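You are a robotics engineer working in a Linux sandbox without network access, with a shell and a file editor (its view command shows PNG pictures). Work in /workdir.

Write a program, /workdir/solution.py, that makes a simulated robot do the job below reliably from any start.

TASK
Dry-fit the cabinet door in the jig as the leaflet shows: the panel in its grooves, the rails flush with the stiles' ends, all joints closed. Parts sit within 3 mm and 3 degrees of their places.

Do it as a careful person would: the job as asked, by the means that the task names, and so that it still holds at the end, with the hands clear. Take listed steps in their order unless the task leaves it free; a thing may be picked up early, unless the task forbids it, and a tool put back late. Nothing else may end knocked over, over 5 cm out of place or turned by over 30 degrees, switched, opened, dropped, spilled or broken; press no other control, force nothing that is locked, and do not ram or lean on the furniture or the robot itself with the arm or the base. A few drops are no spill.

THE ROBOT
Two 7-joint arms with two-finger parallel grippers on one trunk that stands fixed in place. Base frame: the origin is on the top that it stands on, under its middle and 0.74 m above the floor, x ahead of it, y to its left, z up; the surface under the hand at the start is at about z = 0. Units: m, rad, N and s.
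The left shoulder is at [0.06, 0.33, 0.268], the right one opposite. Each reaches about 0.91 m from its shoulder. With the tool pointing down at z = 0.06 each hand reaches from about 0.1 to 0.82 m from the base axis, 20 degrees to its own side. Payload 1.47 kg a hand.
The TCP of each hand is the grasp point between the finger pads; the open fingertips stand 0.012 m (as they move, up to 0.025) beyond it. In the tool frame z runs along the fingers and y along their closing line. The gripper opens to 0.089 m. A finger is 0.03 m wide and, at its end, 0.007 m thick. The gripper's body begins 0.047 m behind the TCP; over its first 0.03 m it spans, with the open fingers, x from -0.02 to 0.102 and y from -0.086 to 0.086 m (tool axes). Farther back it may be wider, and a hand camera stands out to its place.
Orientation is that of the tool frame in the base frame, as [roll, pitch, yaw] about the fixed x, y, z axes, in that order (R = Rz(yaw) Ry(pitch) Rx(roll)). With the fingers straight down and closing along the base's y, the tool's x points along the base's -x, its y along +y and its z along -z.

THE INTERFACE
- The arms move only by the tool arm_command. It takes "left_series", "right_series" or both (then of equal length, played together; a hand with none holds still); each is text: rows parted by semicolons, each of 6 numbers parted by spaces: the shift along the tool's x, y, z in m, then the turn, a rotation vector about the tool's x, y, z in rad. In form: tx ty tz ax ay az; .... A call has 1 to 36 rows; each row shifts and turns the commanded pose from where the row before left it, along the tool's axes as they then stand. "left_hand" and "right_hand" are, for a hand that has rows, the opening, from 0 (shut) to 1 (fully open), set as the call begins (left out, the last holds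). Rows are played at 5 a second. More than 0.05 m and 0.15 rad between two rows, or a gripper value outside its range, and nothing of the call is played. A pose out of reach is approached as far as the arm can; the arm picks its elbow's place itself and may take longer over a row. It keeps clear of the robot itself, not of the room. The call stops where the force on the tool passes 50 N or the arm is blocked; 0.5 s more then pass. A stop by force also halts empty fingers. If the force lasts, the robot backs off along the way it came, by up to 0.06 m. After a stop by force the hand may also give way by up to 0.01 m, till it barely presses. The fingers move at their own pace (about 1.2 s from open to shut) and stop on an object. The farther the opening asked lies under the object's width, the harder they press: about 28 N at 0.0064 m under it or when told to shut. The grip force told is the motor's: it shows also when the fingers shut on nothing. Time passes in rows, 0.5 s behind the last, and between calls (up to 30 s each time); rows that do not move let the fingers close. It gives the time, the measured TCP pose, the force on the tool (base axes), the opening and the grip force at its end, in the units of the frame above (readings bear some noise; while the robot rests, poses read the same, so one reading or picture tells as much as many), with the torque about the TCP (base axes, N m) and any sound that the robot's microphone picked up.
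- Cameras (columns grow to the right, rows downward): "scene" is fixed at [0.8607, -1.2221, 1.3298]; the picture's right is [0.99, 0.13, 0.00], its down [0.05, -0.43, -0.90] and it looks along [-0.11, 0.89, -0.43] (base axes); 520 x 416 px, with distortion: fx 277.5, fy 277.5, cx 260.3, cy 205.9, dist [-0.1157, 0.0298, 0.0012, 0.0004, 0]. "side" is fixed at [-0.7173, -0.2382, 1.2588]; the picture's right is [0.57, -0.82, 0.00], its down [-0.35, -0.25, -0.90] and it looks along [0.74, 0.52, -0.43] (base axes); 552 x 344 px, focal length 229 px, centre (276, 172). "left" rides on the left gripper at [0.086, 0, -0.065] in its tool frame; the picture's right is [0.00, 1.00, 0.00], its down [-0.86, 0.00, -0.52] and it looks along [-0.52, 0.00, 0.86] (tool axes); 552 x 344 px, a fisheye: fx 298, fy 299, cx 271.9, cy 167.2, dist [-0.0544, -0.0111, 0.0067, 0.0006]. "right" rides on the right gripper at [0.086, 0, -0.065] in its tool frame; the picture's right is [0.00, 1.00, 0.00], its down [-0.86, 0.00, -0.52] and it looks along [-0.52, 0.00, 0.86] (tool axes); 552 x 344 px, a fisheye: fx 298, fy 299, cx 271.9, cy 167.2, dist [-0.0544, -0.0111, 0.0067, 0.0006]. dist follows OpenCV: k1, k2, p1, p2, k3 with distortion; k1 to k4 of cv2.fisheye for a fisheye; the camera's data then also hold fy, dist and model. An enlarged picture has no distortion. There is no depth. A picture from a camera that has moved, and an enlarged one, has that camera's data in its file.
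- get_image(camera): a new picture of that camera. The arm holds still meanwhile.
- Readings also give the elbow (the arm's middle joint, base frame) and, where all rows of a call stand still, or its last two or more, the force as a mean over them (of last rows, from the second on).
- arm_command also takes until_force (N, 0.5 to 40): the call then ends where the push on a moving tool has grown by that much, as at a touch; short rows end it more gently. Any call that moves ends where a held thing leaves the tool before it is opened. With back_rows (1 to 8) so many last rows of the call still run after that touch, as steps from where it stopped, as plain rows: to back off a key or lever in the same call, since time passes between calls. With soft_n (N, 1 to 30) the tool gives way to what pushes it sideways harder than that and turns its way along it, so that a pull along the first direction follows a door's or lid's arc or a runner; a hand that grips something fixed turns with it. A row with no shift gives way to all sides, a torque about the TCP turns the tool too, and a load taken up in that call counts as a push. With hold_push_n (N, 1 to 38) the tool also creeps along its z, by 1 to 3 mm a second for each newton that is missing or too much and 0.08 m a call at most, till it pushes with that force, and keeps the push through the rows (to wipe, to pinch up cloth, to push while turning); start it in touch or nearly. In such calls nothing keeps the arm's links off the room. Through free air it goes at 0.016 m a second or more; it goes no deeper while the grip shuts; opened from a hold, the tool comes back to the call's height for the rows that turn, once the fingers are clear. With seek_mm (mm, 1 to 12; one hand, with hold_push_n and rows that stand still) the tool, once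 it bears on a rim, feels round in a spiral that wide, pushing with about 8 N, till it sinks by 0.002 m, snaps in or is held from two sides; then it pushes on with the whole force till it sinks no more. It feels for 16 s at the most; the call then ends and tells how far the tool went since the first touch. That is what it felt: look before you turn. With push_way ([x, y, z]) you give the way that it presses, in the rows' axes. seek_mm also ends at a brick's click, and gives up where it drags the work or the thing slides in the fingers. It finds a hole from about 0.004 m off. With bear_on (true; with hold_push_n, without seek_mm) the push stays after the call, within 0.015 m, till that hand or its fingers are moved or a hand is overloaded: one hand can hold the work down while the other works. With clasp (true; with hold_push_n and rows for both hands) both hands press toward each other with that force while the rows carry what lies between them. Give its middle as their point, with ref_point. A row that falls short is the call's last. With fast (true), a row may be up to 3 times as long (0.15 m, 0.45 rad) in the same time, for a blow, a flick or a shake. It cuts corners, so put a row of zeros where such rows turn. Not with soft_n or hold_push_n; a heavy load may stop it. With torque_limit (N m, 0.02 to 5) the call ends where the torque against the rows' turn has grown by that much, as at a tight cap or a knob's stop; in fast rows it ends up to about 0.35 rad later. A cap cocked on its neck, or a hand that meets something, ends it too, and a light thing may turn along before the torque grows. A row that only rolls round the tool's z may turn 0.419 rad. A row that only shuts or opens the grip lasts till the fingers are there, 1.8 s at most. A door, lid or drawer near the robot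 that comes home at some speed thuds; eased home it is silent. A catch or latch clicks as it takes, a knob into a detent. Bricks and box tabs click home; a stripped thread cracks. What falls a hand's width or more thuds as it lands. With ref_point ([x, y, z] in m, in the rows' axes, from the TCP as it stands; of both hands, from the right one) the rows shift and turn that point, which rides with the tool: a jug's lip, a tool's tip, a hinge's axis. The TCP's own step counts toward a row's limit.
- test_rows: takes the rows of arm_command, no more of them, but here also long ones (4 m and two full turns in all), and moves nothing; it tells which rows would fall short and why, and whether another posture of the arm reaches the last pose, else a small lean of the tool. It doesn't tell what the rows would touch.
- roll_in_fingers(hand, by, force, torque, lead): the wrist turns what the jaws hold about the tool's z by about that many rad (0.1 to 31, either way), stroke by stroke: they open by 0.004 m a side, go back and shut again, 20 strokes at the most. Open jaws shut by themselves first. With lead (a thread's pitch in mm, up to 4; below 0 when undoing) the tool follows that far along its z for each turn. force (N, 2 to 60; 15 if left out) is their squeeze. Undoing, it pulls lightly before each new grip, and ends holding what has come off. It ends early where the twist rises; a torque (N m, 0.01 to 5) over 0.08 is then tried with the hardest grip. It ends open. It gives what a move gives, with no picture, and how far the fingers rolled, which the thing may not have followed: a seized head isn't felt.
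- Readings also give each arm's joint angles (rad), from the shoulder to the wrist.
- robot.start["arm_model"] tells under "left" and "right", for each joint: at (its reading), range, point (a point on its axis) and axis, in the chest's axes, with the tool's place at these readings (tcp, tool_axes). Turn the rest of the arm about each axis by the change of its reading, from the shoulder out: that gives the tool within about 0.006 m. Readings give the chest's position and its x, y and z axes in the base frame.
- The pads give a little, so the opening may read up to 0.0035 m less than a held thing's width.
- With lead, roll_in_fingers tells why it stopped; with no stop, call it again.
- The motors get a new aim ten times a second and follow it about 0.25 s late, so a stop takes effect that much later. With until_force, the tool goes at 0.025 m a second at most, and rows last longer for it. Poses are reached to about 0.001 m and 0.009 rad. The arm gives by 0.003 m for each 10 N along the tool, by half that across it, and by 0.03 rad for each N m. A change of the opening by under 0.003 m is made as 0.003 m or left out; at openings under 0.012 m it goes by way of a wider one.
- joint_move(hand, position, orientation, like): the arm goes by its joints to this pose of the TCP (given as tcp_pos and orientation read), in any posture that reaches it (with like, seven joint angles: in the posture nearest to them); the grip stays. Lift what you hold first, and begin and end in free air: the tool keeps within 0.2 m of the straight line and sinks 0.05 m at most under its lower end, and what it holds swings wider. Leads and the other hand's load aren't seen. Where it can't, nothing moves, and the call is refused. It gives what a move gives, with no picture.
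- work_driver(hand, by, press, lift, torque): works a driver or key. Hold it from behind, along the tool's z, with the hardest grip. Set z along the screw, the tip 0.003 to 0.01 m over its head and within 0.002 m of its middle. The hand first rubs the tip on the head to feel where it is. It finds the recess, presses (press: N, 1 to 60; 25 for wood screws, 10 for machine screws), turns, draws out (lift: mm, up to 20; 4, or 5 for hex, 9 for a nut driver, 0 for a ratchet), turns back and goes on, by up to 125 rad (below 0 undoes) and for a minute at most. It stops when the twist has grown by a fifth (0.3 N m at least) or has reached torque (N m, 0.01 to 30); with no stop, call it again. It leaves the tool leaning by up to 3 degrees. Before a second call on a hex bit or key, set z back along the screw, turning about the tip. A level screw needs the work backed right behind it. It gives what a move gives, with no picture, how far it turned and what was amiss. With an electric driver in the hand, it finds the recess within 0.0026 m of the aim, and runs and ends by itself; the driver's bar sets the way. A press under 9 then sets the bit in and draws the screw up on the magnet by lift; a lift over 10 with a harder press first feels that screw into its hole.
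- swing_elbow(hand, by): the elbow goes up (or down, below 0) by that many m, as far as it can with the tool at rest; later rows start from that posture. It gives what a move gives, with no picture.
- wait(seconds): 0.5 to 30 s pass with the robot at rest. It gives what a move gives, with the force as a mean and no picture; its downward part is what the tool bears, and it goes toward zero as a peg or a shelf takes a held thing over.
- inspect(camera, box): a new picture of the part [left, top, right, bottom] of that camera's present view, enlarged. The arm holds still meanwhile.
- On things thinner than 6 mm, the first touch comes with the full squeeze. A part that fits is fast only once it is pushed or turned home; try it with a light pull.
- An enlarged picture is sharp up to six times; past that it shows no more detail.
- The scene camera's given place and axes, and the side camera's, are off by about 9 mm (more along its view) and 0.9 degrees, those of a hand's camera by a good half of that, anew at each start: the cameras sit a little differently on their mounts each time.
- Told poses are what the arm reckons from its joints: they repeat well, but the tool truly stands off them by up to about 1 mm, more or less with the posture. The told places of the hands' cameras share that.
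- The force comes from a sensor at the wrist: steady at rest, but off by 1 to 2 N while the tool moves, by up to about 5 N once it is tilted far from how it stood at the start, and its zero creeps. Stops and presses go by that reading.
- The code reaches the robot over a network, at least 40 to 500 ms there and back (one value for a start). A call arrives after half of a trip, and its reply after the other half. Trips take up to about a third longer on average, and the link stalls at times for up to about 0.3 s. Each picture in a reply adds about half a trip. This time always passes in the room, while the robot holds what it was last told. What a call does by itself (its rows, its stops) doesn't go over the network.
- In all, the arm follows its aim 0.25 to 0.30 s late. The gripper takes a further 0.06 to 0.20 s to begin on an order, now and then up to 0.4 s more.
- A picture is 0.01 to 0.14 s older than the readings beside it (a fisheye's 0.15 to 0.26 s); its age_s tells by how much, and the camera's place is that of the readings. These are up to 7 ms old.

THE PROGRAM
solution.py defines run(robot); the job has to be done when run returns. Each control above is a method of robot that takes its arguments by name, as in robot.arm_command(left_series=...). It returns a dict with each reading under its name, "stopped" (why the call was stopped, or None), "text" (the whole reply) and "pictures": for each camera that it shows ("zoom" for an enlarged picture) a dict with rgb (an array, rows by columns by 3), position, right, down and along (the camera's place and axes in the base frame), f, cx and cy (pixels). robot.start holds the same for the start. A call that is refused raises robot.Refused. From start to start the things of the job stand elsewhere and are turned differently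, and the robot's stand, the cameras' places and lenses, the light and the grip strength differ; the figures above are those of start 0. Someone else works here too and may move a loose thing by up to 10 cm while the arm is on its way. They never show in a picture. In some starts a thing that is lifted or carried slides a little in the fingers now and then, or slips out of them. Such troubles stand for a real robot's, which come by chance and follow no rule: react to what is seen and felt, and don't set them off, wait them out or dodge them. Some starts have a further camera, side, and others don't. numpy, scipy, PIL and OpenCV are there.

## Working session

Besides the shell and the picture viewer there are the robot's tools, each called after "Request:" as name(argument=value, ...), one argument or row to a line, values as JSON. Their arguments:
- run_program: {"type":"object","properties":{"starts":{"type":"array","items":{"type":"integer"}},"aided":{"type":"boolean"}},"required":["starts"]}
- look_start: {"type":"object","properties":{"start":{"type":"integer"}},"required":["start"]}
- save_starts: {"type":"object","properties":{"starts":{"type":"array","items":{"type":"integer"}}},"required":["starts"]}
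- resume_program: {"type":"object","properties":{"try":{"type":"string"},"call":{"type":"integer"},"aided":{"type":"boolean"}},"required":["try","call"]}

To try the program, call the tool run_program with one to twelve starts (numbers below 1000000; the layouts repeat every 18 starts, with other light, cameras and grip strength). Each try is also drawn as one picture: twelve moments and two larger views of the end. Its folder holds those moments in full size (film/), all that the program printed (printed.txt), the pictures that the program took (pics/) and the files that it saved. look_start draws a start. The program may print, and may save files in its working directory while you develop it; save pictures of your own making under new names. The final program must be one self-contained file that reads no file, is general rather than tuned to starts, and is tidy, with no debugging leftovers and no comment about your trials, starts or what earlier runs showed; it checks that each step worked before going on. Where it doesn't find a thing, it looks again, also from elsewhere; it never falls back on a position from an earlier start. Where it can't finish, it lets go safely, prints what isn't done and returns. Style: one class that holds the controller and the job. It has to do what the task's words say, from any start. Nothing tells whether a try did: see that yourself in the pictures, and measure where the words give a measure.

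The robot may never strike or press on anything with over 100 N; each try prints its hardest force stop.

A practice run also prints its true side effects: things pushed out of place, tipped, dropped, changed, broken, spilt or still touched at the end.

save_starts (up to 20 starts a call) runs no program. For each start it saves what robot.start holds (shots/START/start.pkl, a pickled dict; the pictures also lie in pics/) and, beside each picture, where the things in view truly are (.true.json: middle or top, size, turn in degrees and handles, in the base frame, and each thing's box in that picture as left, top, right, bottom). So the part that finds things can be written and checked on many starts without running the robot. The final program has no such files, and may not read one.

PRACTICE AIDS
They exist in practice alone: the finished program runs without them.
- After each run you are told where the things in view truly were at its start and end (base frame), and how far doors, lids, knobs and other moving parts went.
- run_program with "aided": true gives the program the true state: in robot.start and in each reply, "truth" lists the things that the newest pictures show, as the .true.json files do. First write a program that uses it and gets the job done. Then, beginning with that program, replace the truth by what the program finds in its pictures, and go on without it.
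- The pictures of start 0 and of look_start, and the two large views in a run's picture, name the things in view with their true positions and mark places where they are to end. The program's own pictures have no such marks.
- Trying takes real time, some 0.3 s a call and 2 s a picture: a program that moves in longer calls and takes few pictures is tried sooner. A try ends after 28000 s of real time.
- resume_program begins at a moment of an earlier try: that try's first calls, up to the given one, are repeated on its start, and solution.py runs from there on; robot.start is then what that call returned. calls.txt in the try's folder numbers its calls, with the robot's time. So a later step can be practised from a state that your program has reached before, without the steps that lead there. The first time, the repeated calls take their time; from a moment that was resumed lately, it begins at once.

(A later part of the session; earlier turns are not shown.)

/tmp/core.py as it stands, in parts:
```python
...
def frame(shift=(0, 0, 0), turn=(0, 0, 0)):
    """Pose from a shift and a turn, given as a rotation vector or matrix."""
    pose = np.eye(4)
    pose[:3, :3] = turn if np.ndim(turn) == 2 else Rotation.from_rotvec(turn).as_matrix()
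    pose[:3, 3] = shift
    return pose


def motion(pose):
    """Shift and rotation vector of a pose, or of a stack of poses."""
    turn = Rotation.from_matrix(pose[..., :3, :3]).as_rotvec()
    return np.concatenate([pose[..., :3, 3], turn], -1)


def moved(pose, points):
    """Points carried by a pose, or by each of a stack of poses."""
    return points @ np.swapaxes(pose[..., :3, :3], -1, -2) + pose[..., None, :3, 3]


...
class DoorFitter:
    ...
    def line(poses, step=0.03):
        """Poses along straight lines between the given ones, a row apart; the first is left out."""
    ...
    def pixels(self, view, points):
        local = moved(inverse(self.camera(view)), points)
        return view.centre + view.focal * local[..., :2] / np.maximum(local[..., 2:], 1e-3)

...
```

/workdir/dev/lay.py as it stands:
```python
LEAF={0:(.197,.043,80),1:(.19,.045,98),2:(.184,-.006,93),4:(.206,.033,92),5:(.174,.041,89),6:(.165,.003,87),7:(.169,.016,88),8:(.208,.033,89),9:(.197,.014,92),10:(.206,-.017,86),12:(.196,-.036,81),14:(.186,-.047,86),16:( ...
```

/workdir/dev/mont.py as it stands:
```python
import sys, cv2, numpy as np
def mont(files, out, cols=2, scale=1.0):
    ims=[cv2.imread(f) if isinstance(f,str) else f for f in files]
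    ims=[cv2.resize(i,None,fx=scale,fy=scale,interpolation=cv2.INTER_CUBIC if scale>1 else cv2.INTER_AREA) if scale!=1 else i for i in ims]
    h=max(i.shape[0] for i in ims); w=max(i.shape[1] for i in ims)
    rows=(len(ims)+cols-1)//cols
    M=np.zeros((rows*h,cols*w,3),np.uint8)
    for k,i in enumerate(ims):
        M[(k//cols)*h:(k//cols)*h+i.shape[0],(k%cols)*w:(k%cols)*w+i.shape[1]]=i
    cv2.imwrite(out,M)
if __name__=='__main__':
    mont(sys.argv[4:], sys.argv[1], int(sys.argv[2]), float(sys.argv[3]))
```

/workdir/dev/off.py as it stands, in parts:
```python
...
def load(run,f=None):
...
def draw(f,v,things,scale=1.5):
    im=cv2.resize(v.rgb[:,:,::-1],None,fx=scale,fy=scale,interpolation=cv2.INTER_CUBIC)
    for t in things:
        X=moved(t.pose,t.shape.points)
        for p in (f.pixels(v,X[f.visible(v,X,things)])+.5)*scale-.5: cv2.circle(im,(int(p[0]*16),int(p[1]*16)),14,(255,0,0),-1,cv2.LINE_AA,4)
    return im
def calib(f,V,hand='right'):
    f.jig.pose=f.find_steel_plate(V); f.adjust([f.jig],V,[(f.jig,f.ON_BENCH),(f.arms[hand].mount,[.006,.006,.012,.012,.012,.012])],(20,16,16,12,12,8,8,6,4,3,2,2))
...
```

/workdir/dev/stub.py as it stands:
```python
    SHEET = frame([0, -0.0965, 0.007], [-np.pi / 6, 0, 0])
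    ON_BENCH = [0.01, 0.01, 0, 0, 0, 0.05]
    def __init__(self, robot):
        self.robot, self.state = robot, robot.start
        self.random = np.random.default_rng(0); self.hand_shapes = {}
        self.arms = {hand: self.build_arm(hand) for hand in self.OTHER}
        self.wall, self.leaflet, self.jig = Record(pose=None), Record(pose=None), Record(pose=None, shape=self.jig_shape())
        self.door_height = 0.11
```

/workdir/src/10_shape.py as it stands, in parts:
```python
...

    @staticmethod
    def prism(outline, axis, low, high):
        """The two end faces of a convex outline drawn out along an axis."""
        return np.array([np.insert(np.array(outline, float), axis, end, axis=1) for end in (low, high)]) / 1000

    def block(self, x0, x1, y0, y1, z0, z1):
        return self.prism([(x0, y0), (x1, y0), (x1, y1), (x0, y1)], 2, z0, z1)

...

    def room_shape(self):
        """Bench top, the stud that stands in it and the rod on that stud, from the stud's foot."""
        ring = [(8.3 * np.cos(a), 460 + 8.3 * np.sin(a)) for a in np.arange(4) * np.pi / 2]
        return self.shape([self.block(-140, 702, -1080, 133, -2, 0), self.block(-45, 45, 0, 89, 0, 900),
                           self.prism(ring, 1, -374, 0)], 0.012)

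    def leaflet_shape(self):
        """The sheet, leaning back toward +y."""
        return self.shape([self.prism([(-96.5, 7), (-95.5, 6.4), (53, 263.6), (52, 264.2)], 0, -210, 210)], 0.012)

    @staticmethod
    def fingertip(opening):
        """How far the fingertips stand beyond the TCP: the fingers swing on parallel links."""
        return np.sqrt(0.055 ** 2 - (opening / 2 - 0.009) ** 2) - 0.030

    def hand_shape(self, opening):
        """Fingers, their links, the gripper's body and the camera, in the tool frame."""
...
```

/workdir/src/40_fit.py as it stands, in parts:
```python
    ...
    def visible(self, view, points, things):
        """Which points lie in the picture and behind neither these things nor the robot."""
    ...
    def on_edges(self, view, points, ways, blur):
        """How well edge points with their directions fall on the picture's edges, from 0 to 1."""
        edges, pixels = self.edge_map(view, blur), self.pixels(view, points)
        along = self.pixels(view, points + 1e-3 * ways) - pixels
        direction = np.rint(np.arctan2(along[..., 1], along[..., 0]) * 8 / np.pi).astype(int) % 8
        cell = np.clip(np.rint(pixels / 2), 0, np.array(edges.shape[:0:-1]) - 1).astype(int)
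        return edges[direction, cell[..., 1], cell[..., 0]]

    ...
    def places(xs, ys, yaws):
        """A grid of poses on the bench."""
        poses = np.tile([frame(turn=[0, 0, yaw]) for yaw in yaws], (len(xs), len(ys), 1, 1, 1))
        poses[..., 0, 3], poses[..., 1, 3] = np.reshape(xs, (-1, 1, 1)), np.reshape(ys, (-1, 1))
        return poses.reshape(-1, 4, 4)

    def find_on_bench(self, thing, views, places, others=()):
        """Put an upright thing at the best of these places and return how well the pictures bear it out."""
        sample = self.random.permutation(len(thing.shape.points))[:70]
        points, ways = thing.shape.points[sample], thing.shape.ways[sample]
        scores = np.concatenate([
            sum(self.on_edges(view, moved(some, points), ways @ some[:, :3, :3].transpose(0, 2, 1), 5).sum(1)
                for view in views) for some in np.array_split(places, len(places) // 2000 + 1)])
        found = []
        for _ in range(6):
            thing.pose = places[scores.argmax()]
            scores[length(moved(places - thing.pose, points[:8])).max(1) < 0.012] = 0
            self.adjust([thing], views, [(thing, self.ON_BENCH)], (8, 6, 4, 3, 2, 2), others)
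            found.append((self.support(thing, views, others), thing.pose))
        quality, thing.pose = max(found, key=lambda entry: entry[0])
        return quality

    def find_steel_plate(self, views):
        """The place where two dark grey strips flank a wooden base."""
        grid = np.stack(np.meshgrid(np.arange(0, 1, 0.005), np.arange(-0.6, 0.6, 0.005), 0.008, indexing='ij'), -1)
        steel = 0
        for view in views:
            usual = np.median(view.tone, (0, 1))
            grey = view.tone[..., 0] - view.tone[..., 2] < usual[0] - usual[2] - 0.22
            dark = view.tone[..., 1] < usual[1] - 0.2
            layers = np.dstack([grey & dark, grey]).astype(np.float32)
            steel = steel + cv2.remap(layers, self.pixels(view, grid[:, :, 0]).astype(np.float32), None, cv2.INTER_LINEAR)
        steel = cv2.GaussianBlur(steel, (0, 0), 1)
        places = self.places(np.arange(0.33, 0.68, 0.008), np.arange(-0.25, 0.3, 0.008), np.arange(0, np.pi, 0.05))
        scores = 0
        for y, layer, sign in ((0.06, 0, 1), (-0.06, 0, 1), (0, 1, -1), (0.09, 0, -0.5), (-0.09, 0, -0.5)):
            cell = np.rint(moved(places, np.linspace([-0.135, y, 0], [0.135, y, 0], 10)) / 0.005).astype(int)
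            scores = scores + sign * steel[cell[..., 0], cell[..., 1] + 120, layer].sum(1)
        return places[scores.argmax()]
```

View /workdir/start0/pics/000_scene.png

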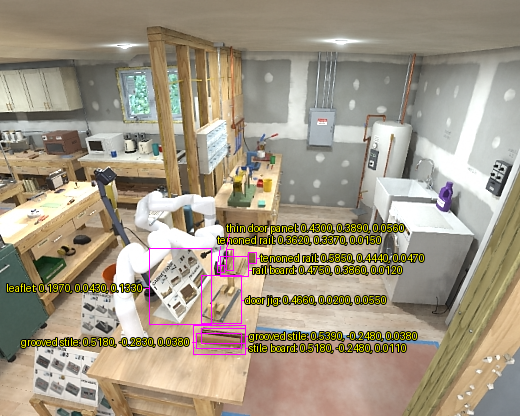

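View /workdir/view/a.png

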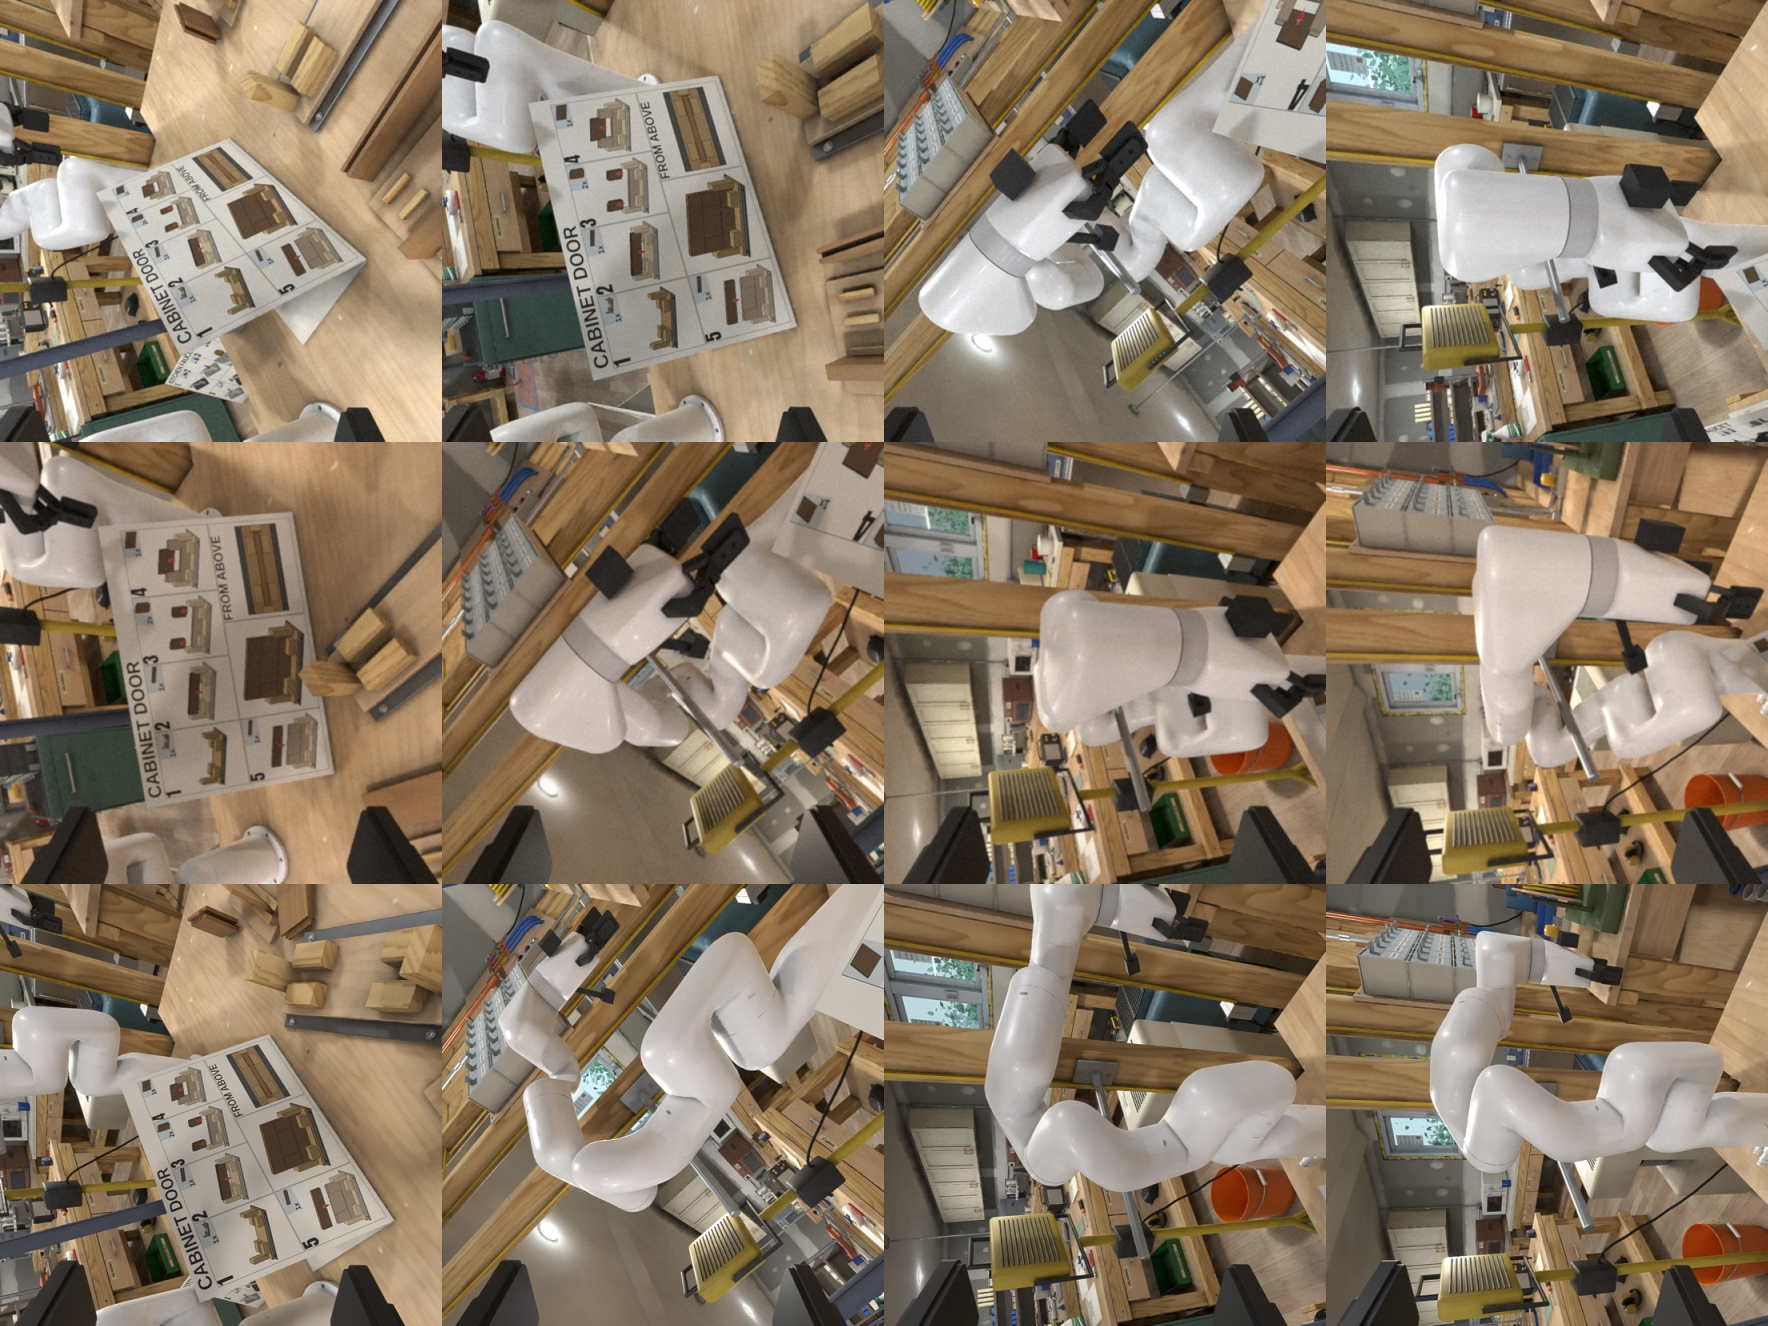

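```bash
cd /workdir && cat > /tmp/t1.py <<'E'
from off import *
f,V=load('016_start14'); calib(f,V[:4])
ims=[]
def rect(v,o,a,b,n,m):
    g=o+np.arange(m)[None,:,None]*a+np.arange(n)[:,None,None]*b
    return cv2.remap(v.rgb[:,:,::-1],f.pixels(v,g).astype(np.float32),None,cv2.INTER_CUBIC)
for k in (10,11,12):
    im=rect(V[k],np.array([-.15,.517,.75]),np.array([.001,0,0]),np.array([0,0,-.001]),850,300)
    for x in range(0,300,50): cv2.line(im,(x,0),(x,15),(255,0,0),1); cv2.line(im,(x,400),(x,410),(255,0,0),1)
    ims.append(im)
for k in (11,12):
    im=rect(V[k],np.array([.04,.4,.75]),np.array([0,.001,0]),np.array([0,0,-.001]),850,300)
    for x in range(0,300,50): cv2.line(im,(x,0),(x,15),(255,0,0),1); cv2.line(im,(x,400),(x,410),(255,0,0),1)
    ims.append(im)
mont(ims,'view/a.png',5,1)
E
dev/py /tmp/t1.py
```

```text
(no output)
```

View /workdir/view/a.png

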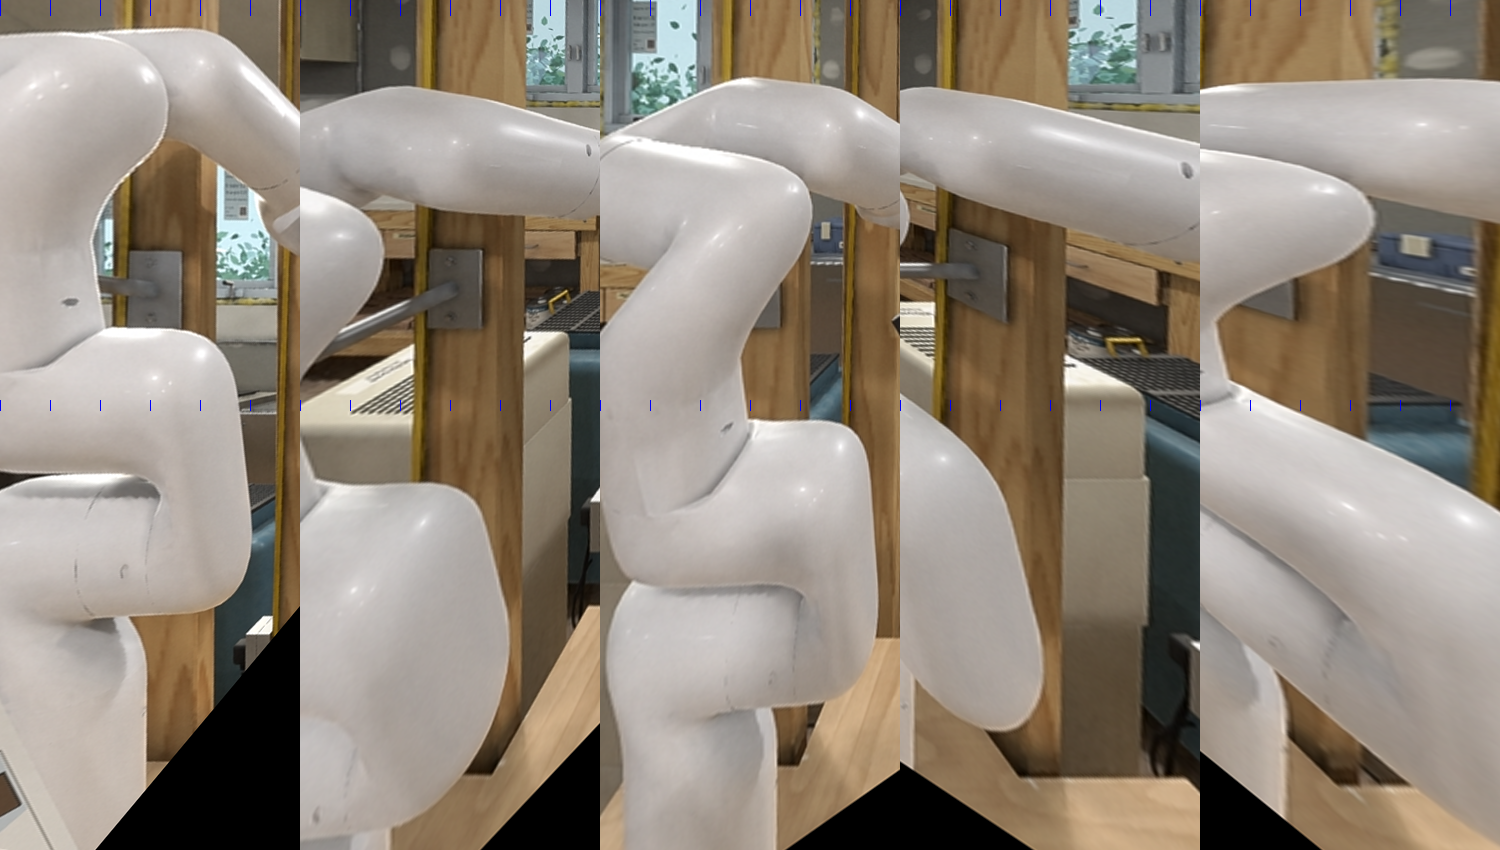

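```bash
cd /workdir && cat >> dev/off.py <<'E'
def rect(f,v,o,a,b,m,n):
    g=np.array(o)+np.arange(m)[None,:,None]*np.array(a)+np.arange(n)[:,None,None]*np.array(b)
    return cv2.remap(v.rgb[:,:,::-1],f.pixels(v,g).astype(np.float32),None,cv2.INTER_CUBIC)
E
cat > /tmp/t1.py <<'E'
from off import *
from lay import LEAF
ims=[]
for n in (14,37):
  f,V=load(f'016_start{n}'); calib(f,V[:4]); x,y,a=LEAF[n%18]
  P=frame([x,y,0],[0,0,np.radians(a)])@f.SHEET
  for k in (8,9):
    im=rect(f,V[k],moved(P,np.array([[-.25,0,.325]]))[0],P[:3,0]*.000666667,-P[:3,2]*.000666667,750,540)
    for u in range(0,750,15): cv2.line(im,(u,0),(u,6+6*(u%75==0)),(255,0,0),1)
    for z in range(-20,321,10): w=int((325-z)*1.5); cv2.line(im,(0,w),(6+6*(z%50==0),w),(255,0,0),1)
    ims.append(im)
mont(ims,'view/a.png',2,1)
E
dev/py /tmp/t1.py
```

```text
(no output)
```

View /workdir/view/a.png

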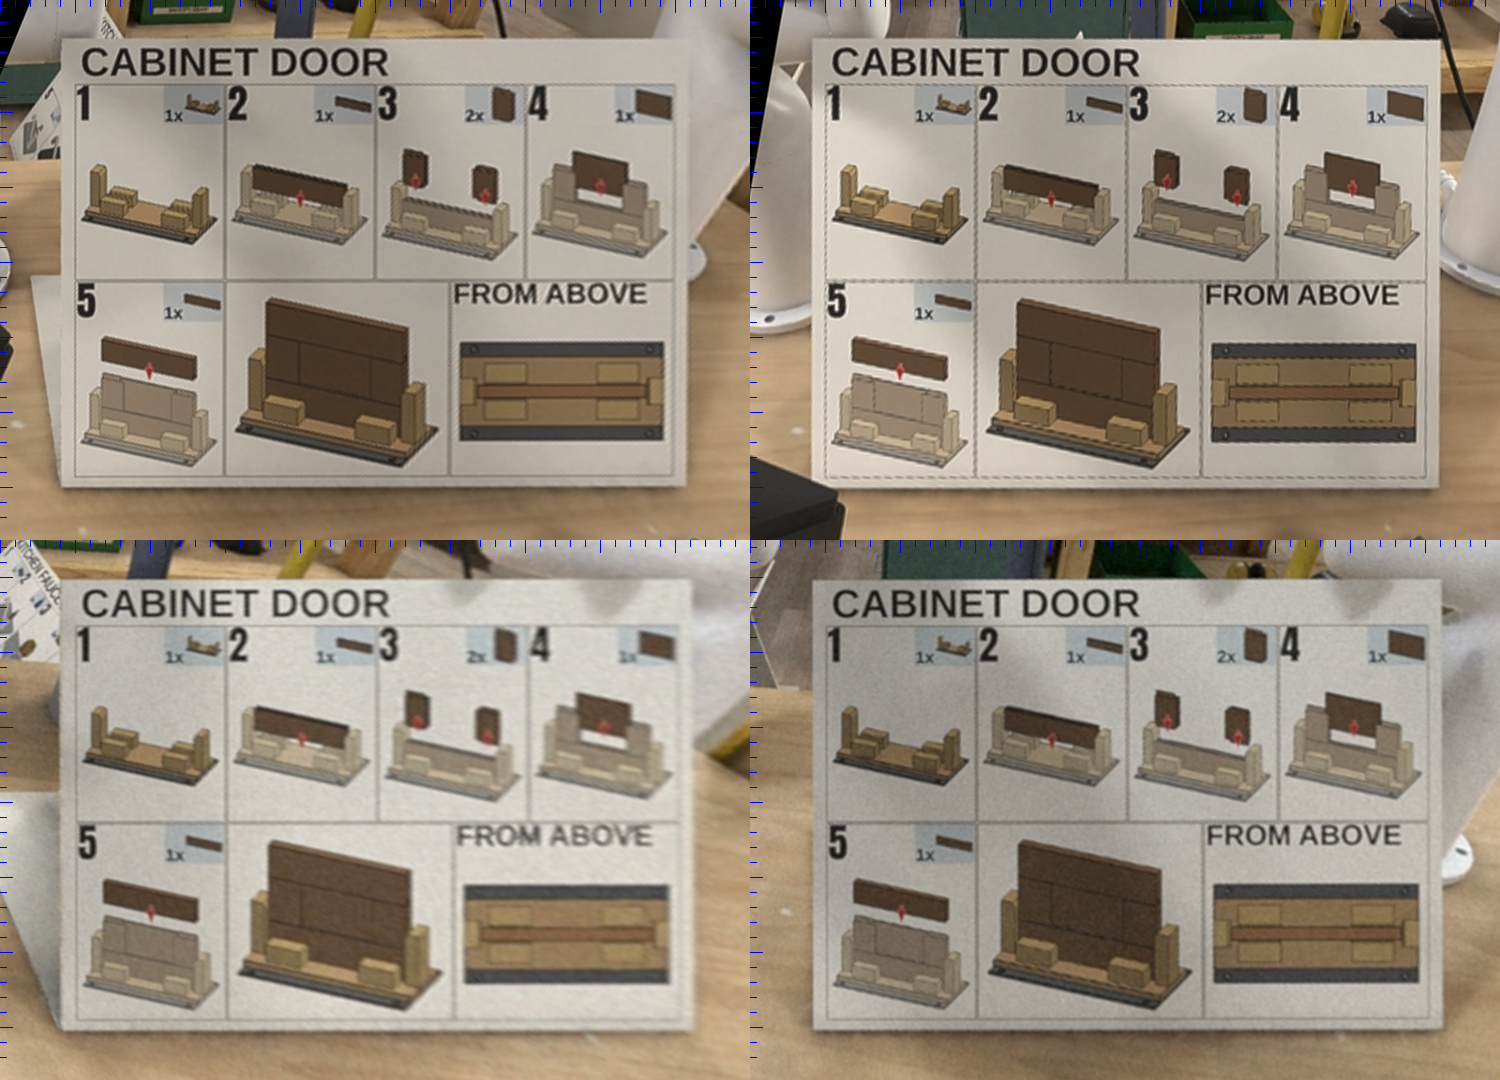

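```bash
cd /workdir && tail -5 dev/off.py
```

```text
def tri(R):
    A=sum(np.eye(3)-np.outer(d,d) for o,d in R); return np.linalg.solve(A,sum((np.eye(3)-np.outer(d,d))@o for o,d in R))
def rect(f,v,o,a,b,m,n):
    g=np.array(o)+np.arange(m)[None,:,None]*np.array(a)+np.arange(n)[:,None,None]*np.array(b)
    return cv2.remap(v.rgb[:,:,::-1],f.pixels(v,g).astype(np.float32),None,cv2.INTER_CUBIC)
```

```bash
cd /workdir && python3 - <<'E'
import re
p='src/10_shape.py'; s=open(p).read()
a=s.index('    def room_shape'); b=s.index('    @staticmethod\n    def fingertip')
s=s[:a]+'''    def room_shape(self):
        """The bench top ahead of the stud, and the rod with its plate on that stud, from the stud's foot."""
        ring = [(8.6 * np.cos(a), 460 + 8.6 * np.sin(a)) for a in np.arange(4) * np.pi / 2]
        shape = self.shape([self.block(100, 702, -1080, 133, -1, 0), self.block(-25, 25, -1, 4, 420, 500),
                            self.prism(ring, 1, -374, 0)], 0.012)
        real = np.abs(shape.points[:, 0] - 0.1) > 1e-4
        shape.points, shape.ways = shape.points[real], shape.ways[real]
        return shape

    def leaflet_shape(self):
        """The sheet, leaning back toward +y, with its two printed frames."""
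        blocks = [self.block(-209, 209, 0, 1, 0, 299), self.block(-200, 200, -0.4, 0, 7.5, 137.5),
                  self.block(-200, 200, -0.4, 0, 138.5, 268)]
        return self.shape([moved(self.SHEET, block) for block in blocks], 0.012)

'''+s[b:]
open(p,'w').write(s)
p='src/40_fit.py'; s=open(p).read()
a=s.index('        sample = self.random.permutation'); b=s.index('        found = []')
s=s[:a]+'''        scores = 0
        for view in views:
            seen = self.visible(view, moved(places.mean(0), thing.shape.points), others)
            sample = self.random.permutation(np.flatnonzero(seen))[:min(seen.sum() // 3, 50)]
            points, ways = thing.shape.points[sample], thing.shape.ways[sample]
            scores = scores + np.concatenate([
                self.on_edges(view, moved(some, points), ways @ some[:, :3, :3].transpose(0, 2, 1), 5).sum(1)
                for some in np.array_split(places, len(places) // 2000 + 1)])
'''+s[b:].replace('points[:8]','thing.shape.corners[:8]')
open(p,'w').write(s)
E
cat > /tmp/t1.py <<'E'
from off import *
from lay import LEAF
ims=[]
for n in (14,37,5):
  f,V=load(f'016_start{n}'); calib(f,V[:4]); x,y,a=LEAF[n%18]
  f.leaflet.shape=f.leaflet_shape(); f.wall.shape=f.room_shape(); t=time.time()
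  q=f.find_on_bench(f.leaflet,V[8:10],f.places(np.arange(.12,.27,.006),np.arange(-.13,.13,.008),np.arange(1.25,1.9,.03)),[f.jig])
  print(n,q,motion(f.leaflet.pose),x,y,np.radians(a),time.time()-t); t=time.time()
  q=f.find_on_bench(f.wall,V,f.places(np.arange(-.08,.08,.008),np.arange(.38,.68,.008),np.arange(-.1,.1,.012)),[f.jig,f.leaflet])
  print(n,q,motion(f.wall.pose),time.time()-t)
  ims+=[draw(f,V[k],[f.wall,f.leaflet],.8) for k in (6,8,11,12)]
mont(ims,'view/a.png',4,1)
E
dev/py /tmp/t1.py
```

```text
14 0.7952183377774017 [ 0.1845 -0.0476  0.      0.     -0.      1.499 ] 0.186 -0.047 1.5009831567151235 0.45868515968322754
14 0.7141079910823558 [ 0.0002  0.5239  0.     -0.     -0.     -0.0043] 1.45341157913208
37 0.7842684821558897 [ 0.1897  0.0448  0.      0.     -0.      1.7091] 0.19 0.045 1.710422666954443 0.4517695903778076
37 0.7512185422924772 [-0.0032  0.6214  0.     -0.     -0.      0.0007] 1.4480633735656738
5 0.7053969441988585 [ 0.1748  0.0407  0.      0.     -0.      1.5401] 0.174 0.041 1.5533430342749532 0.4809534549713135
5 0.645875947347582 [-0.0026  0.52   -0.      0.      0.      0.0017] 1.47202730178833
```

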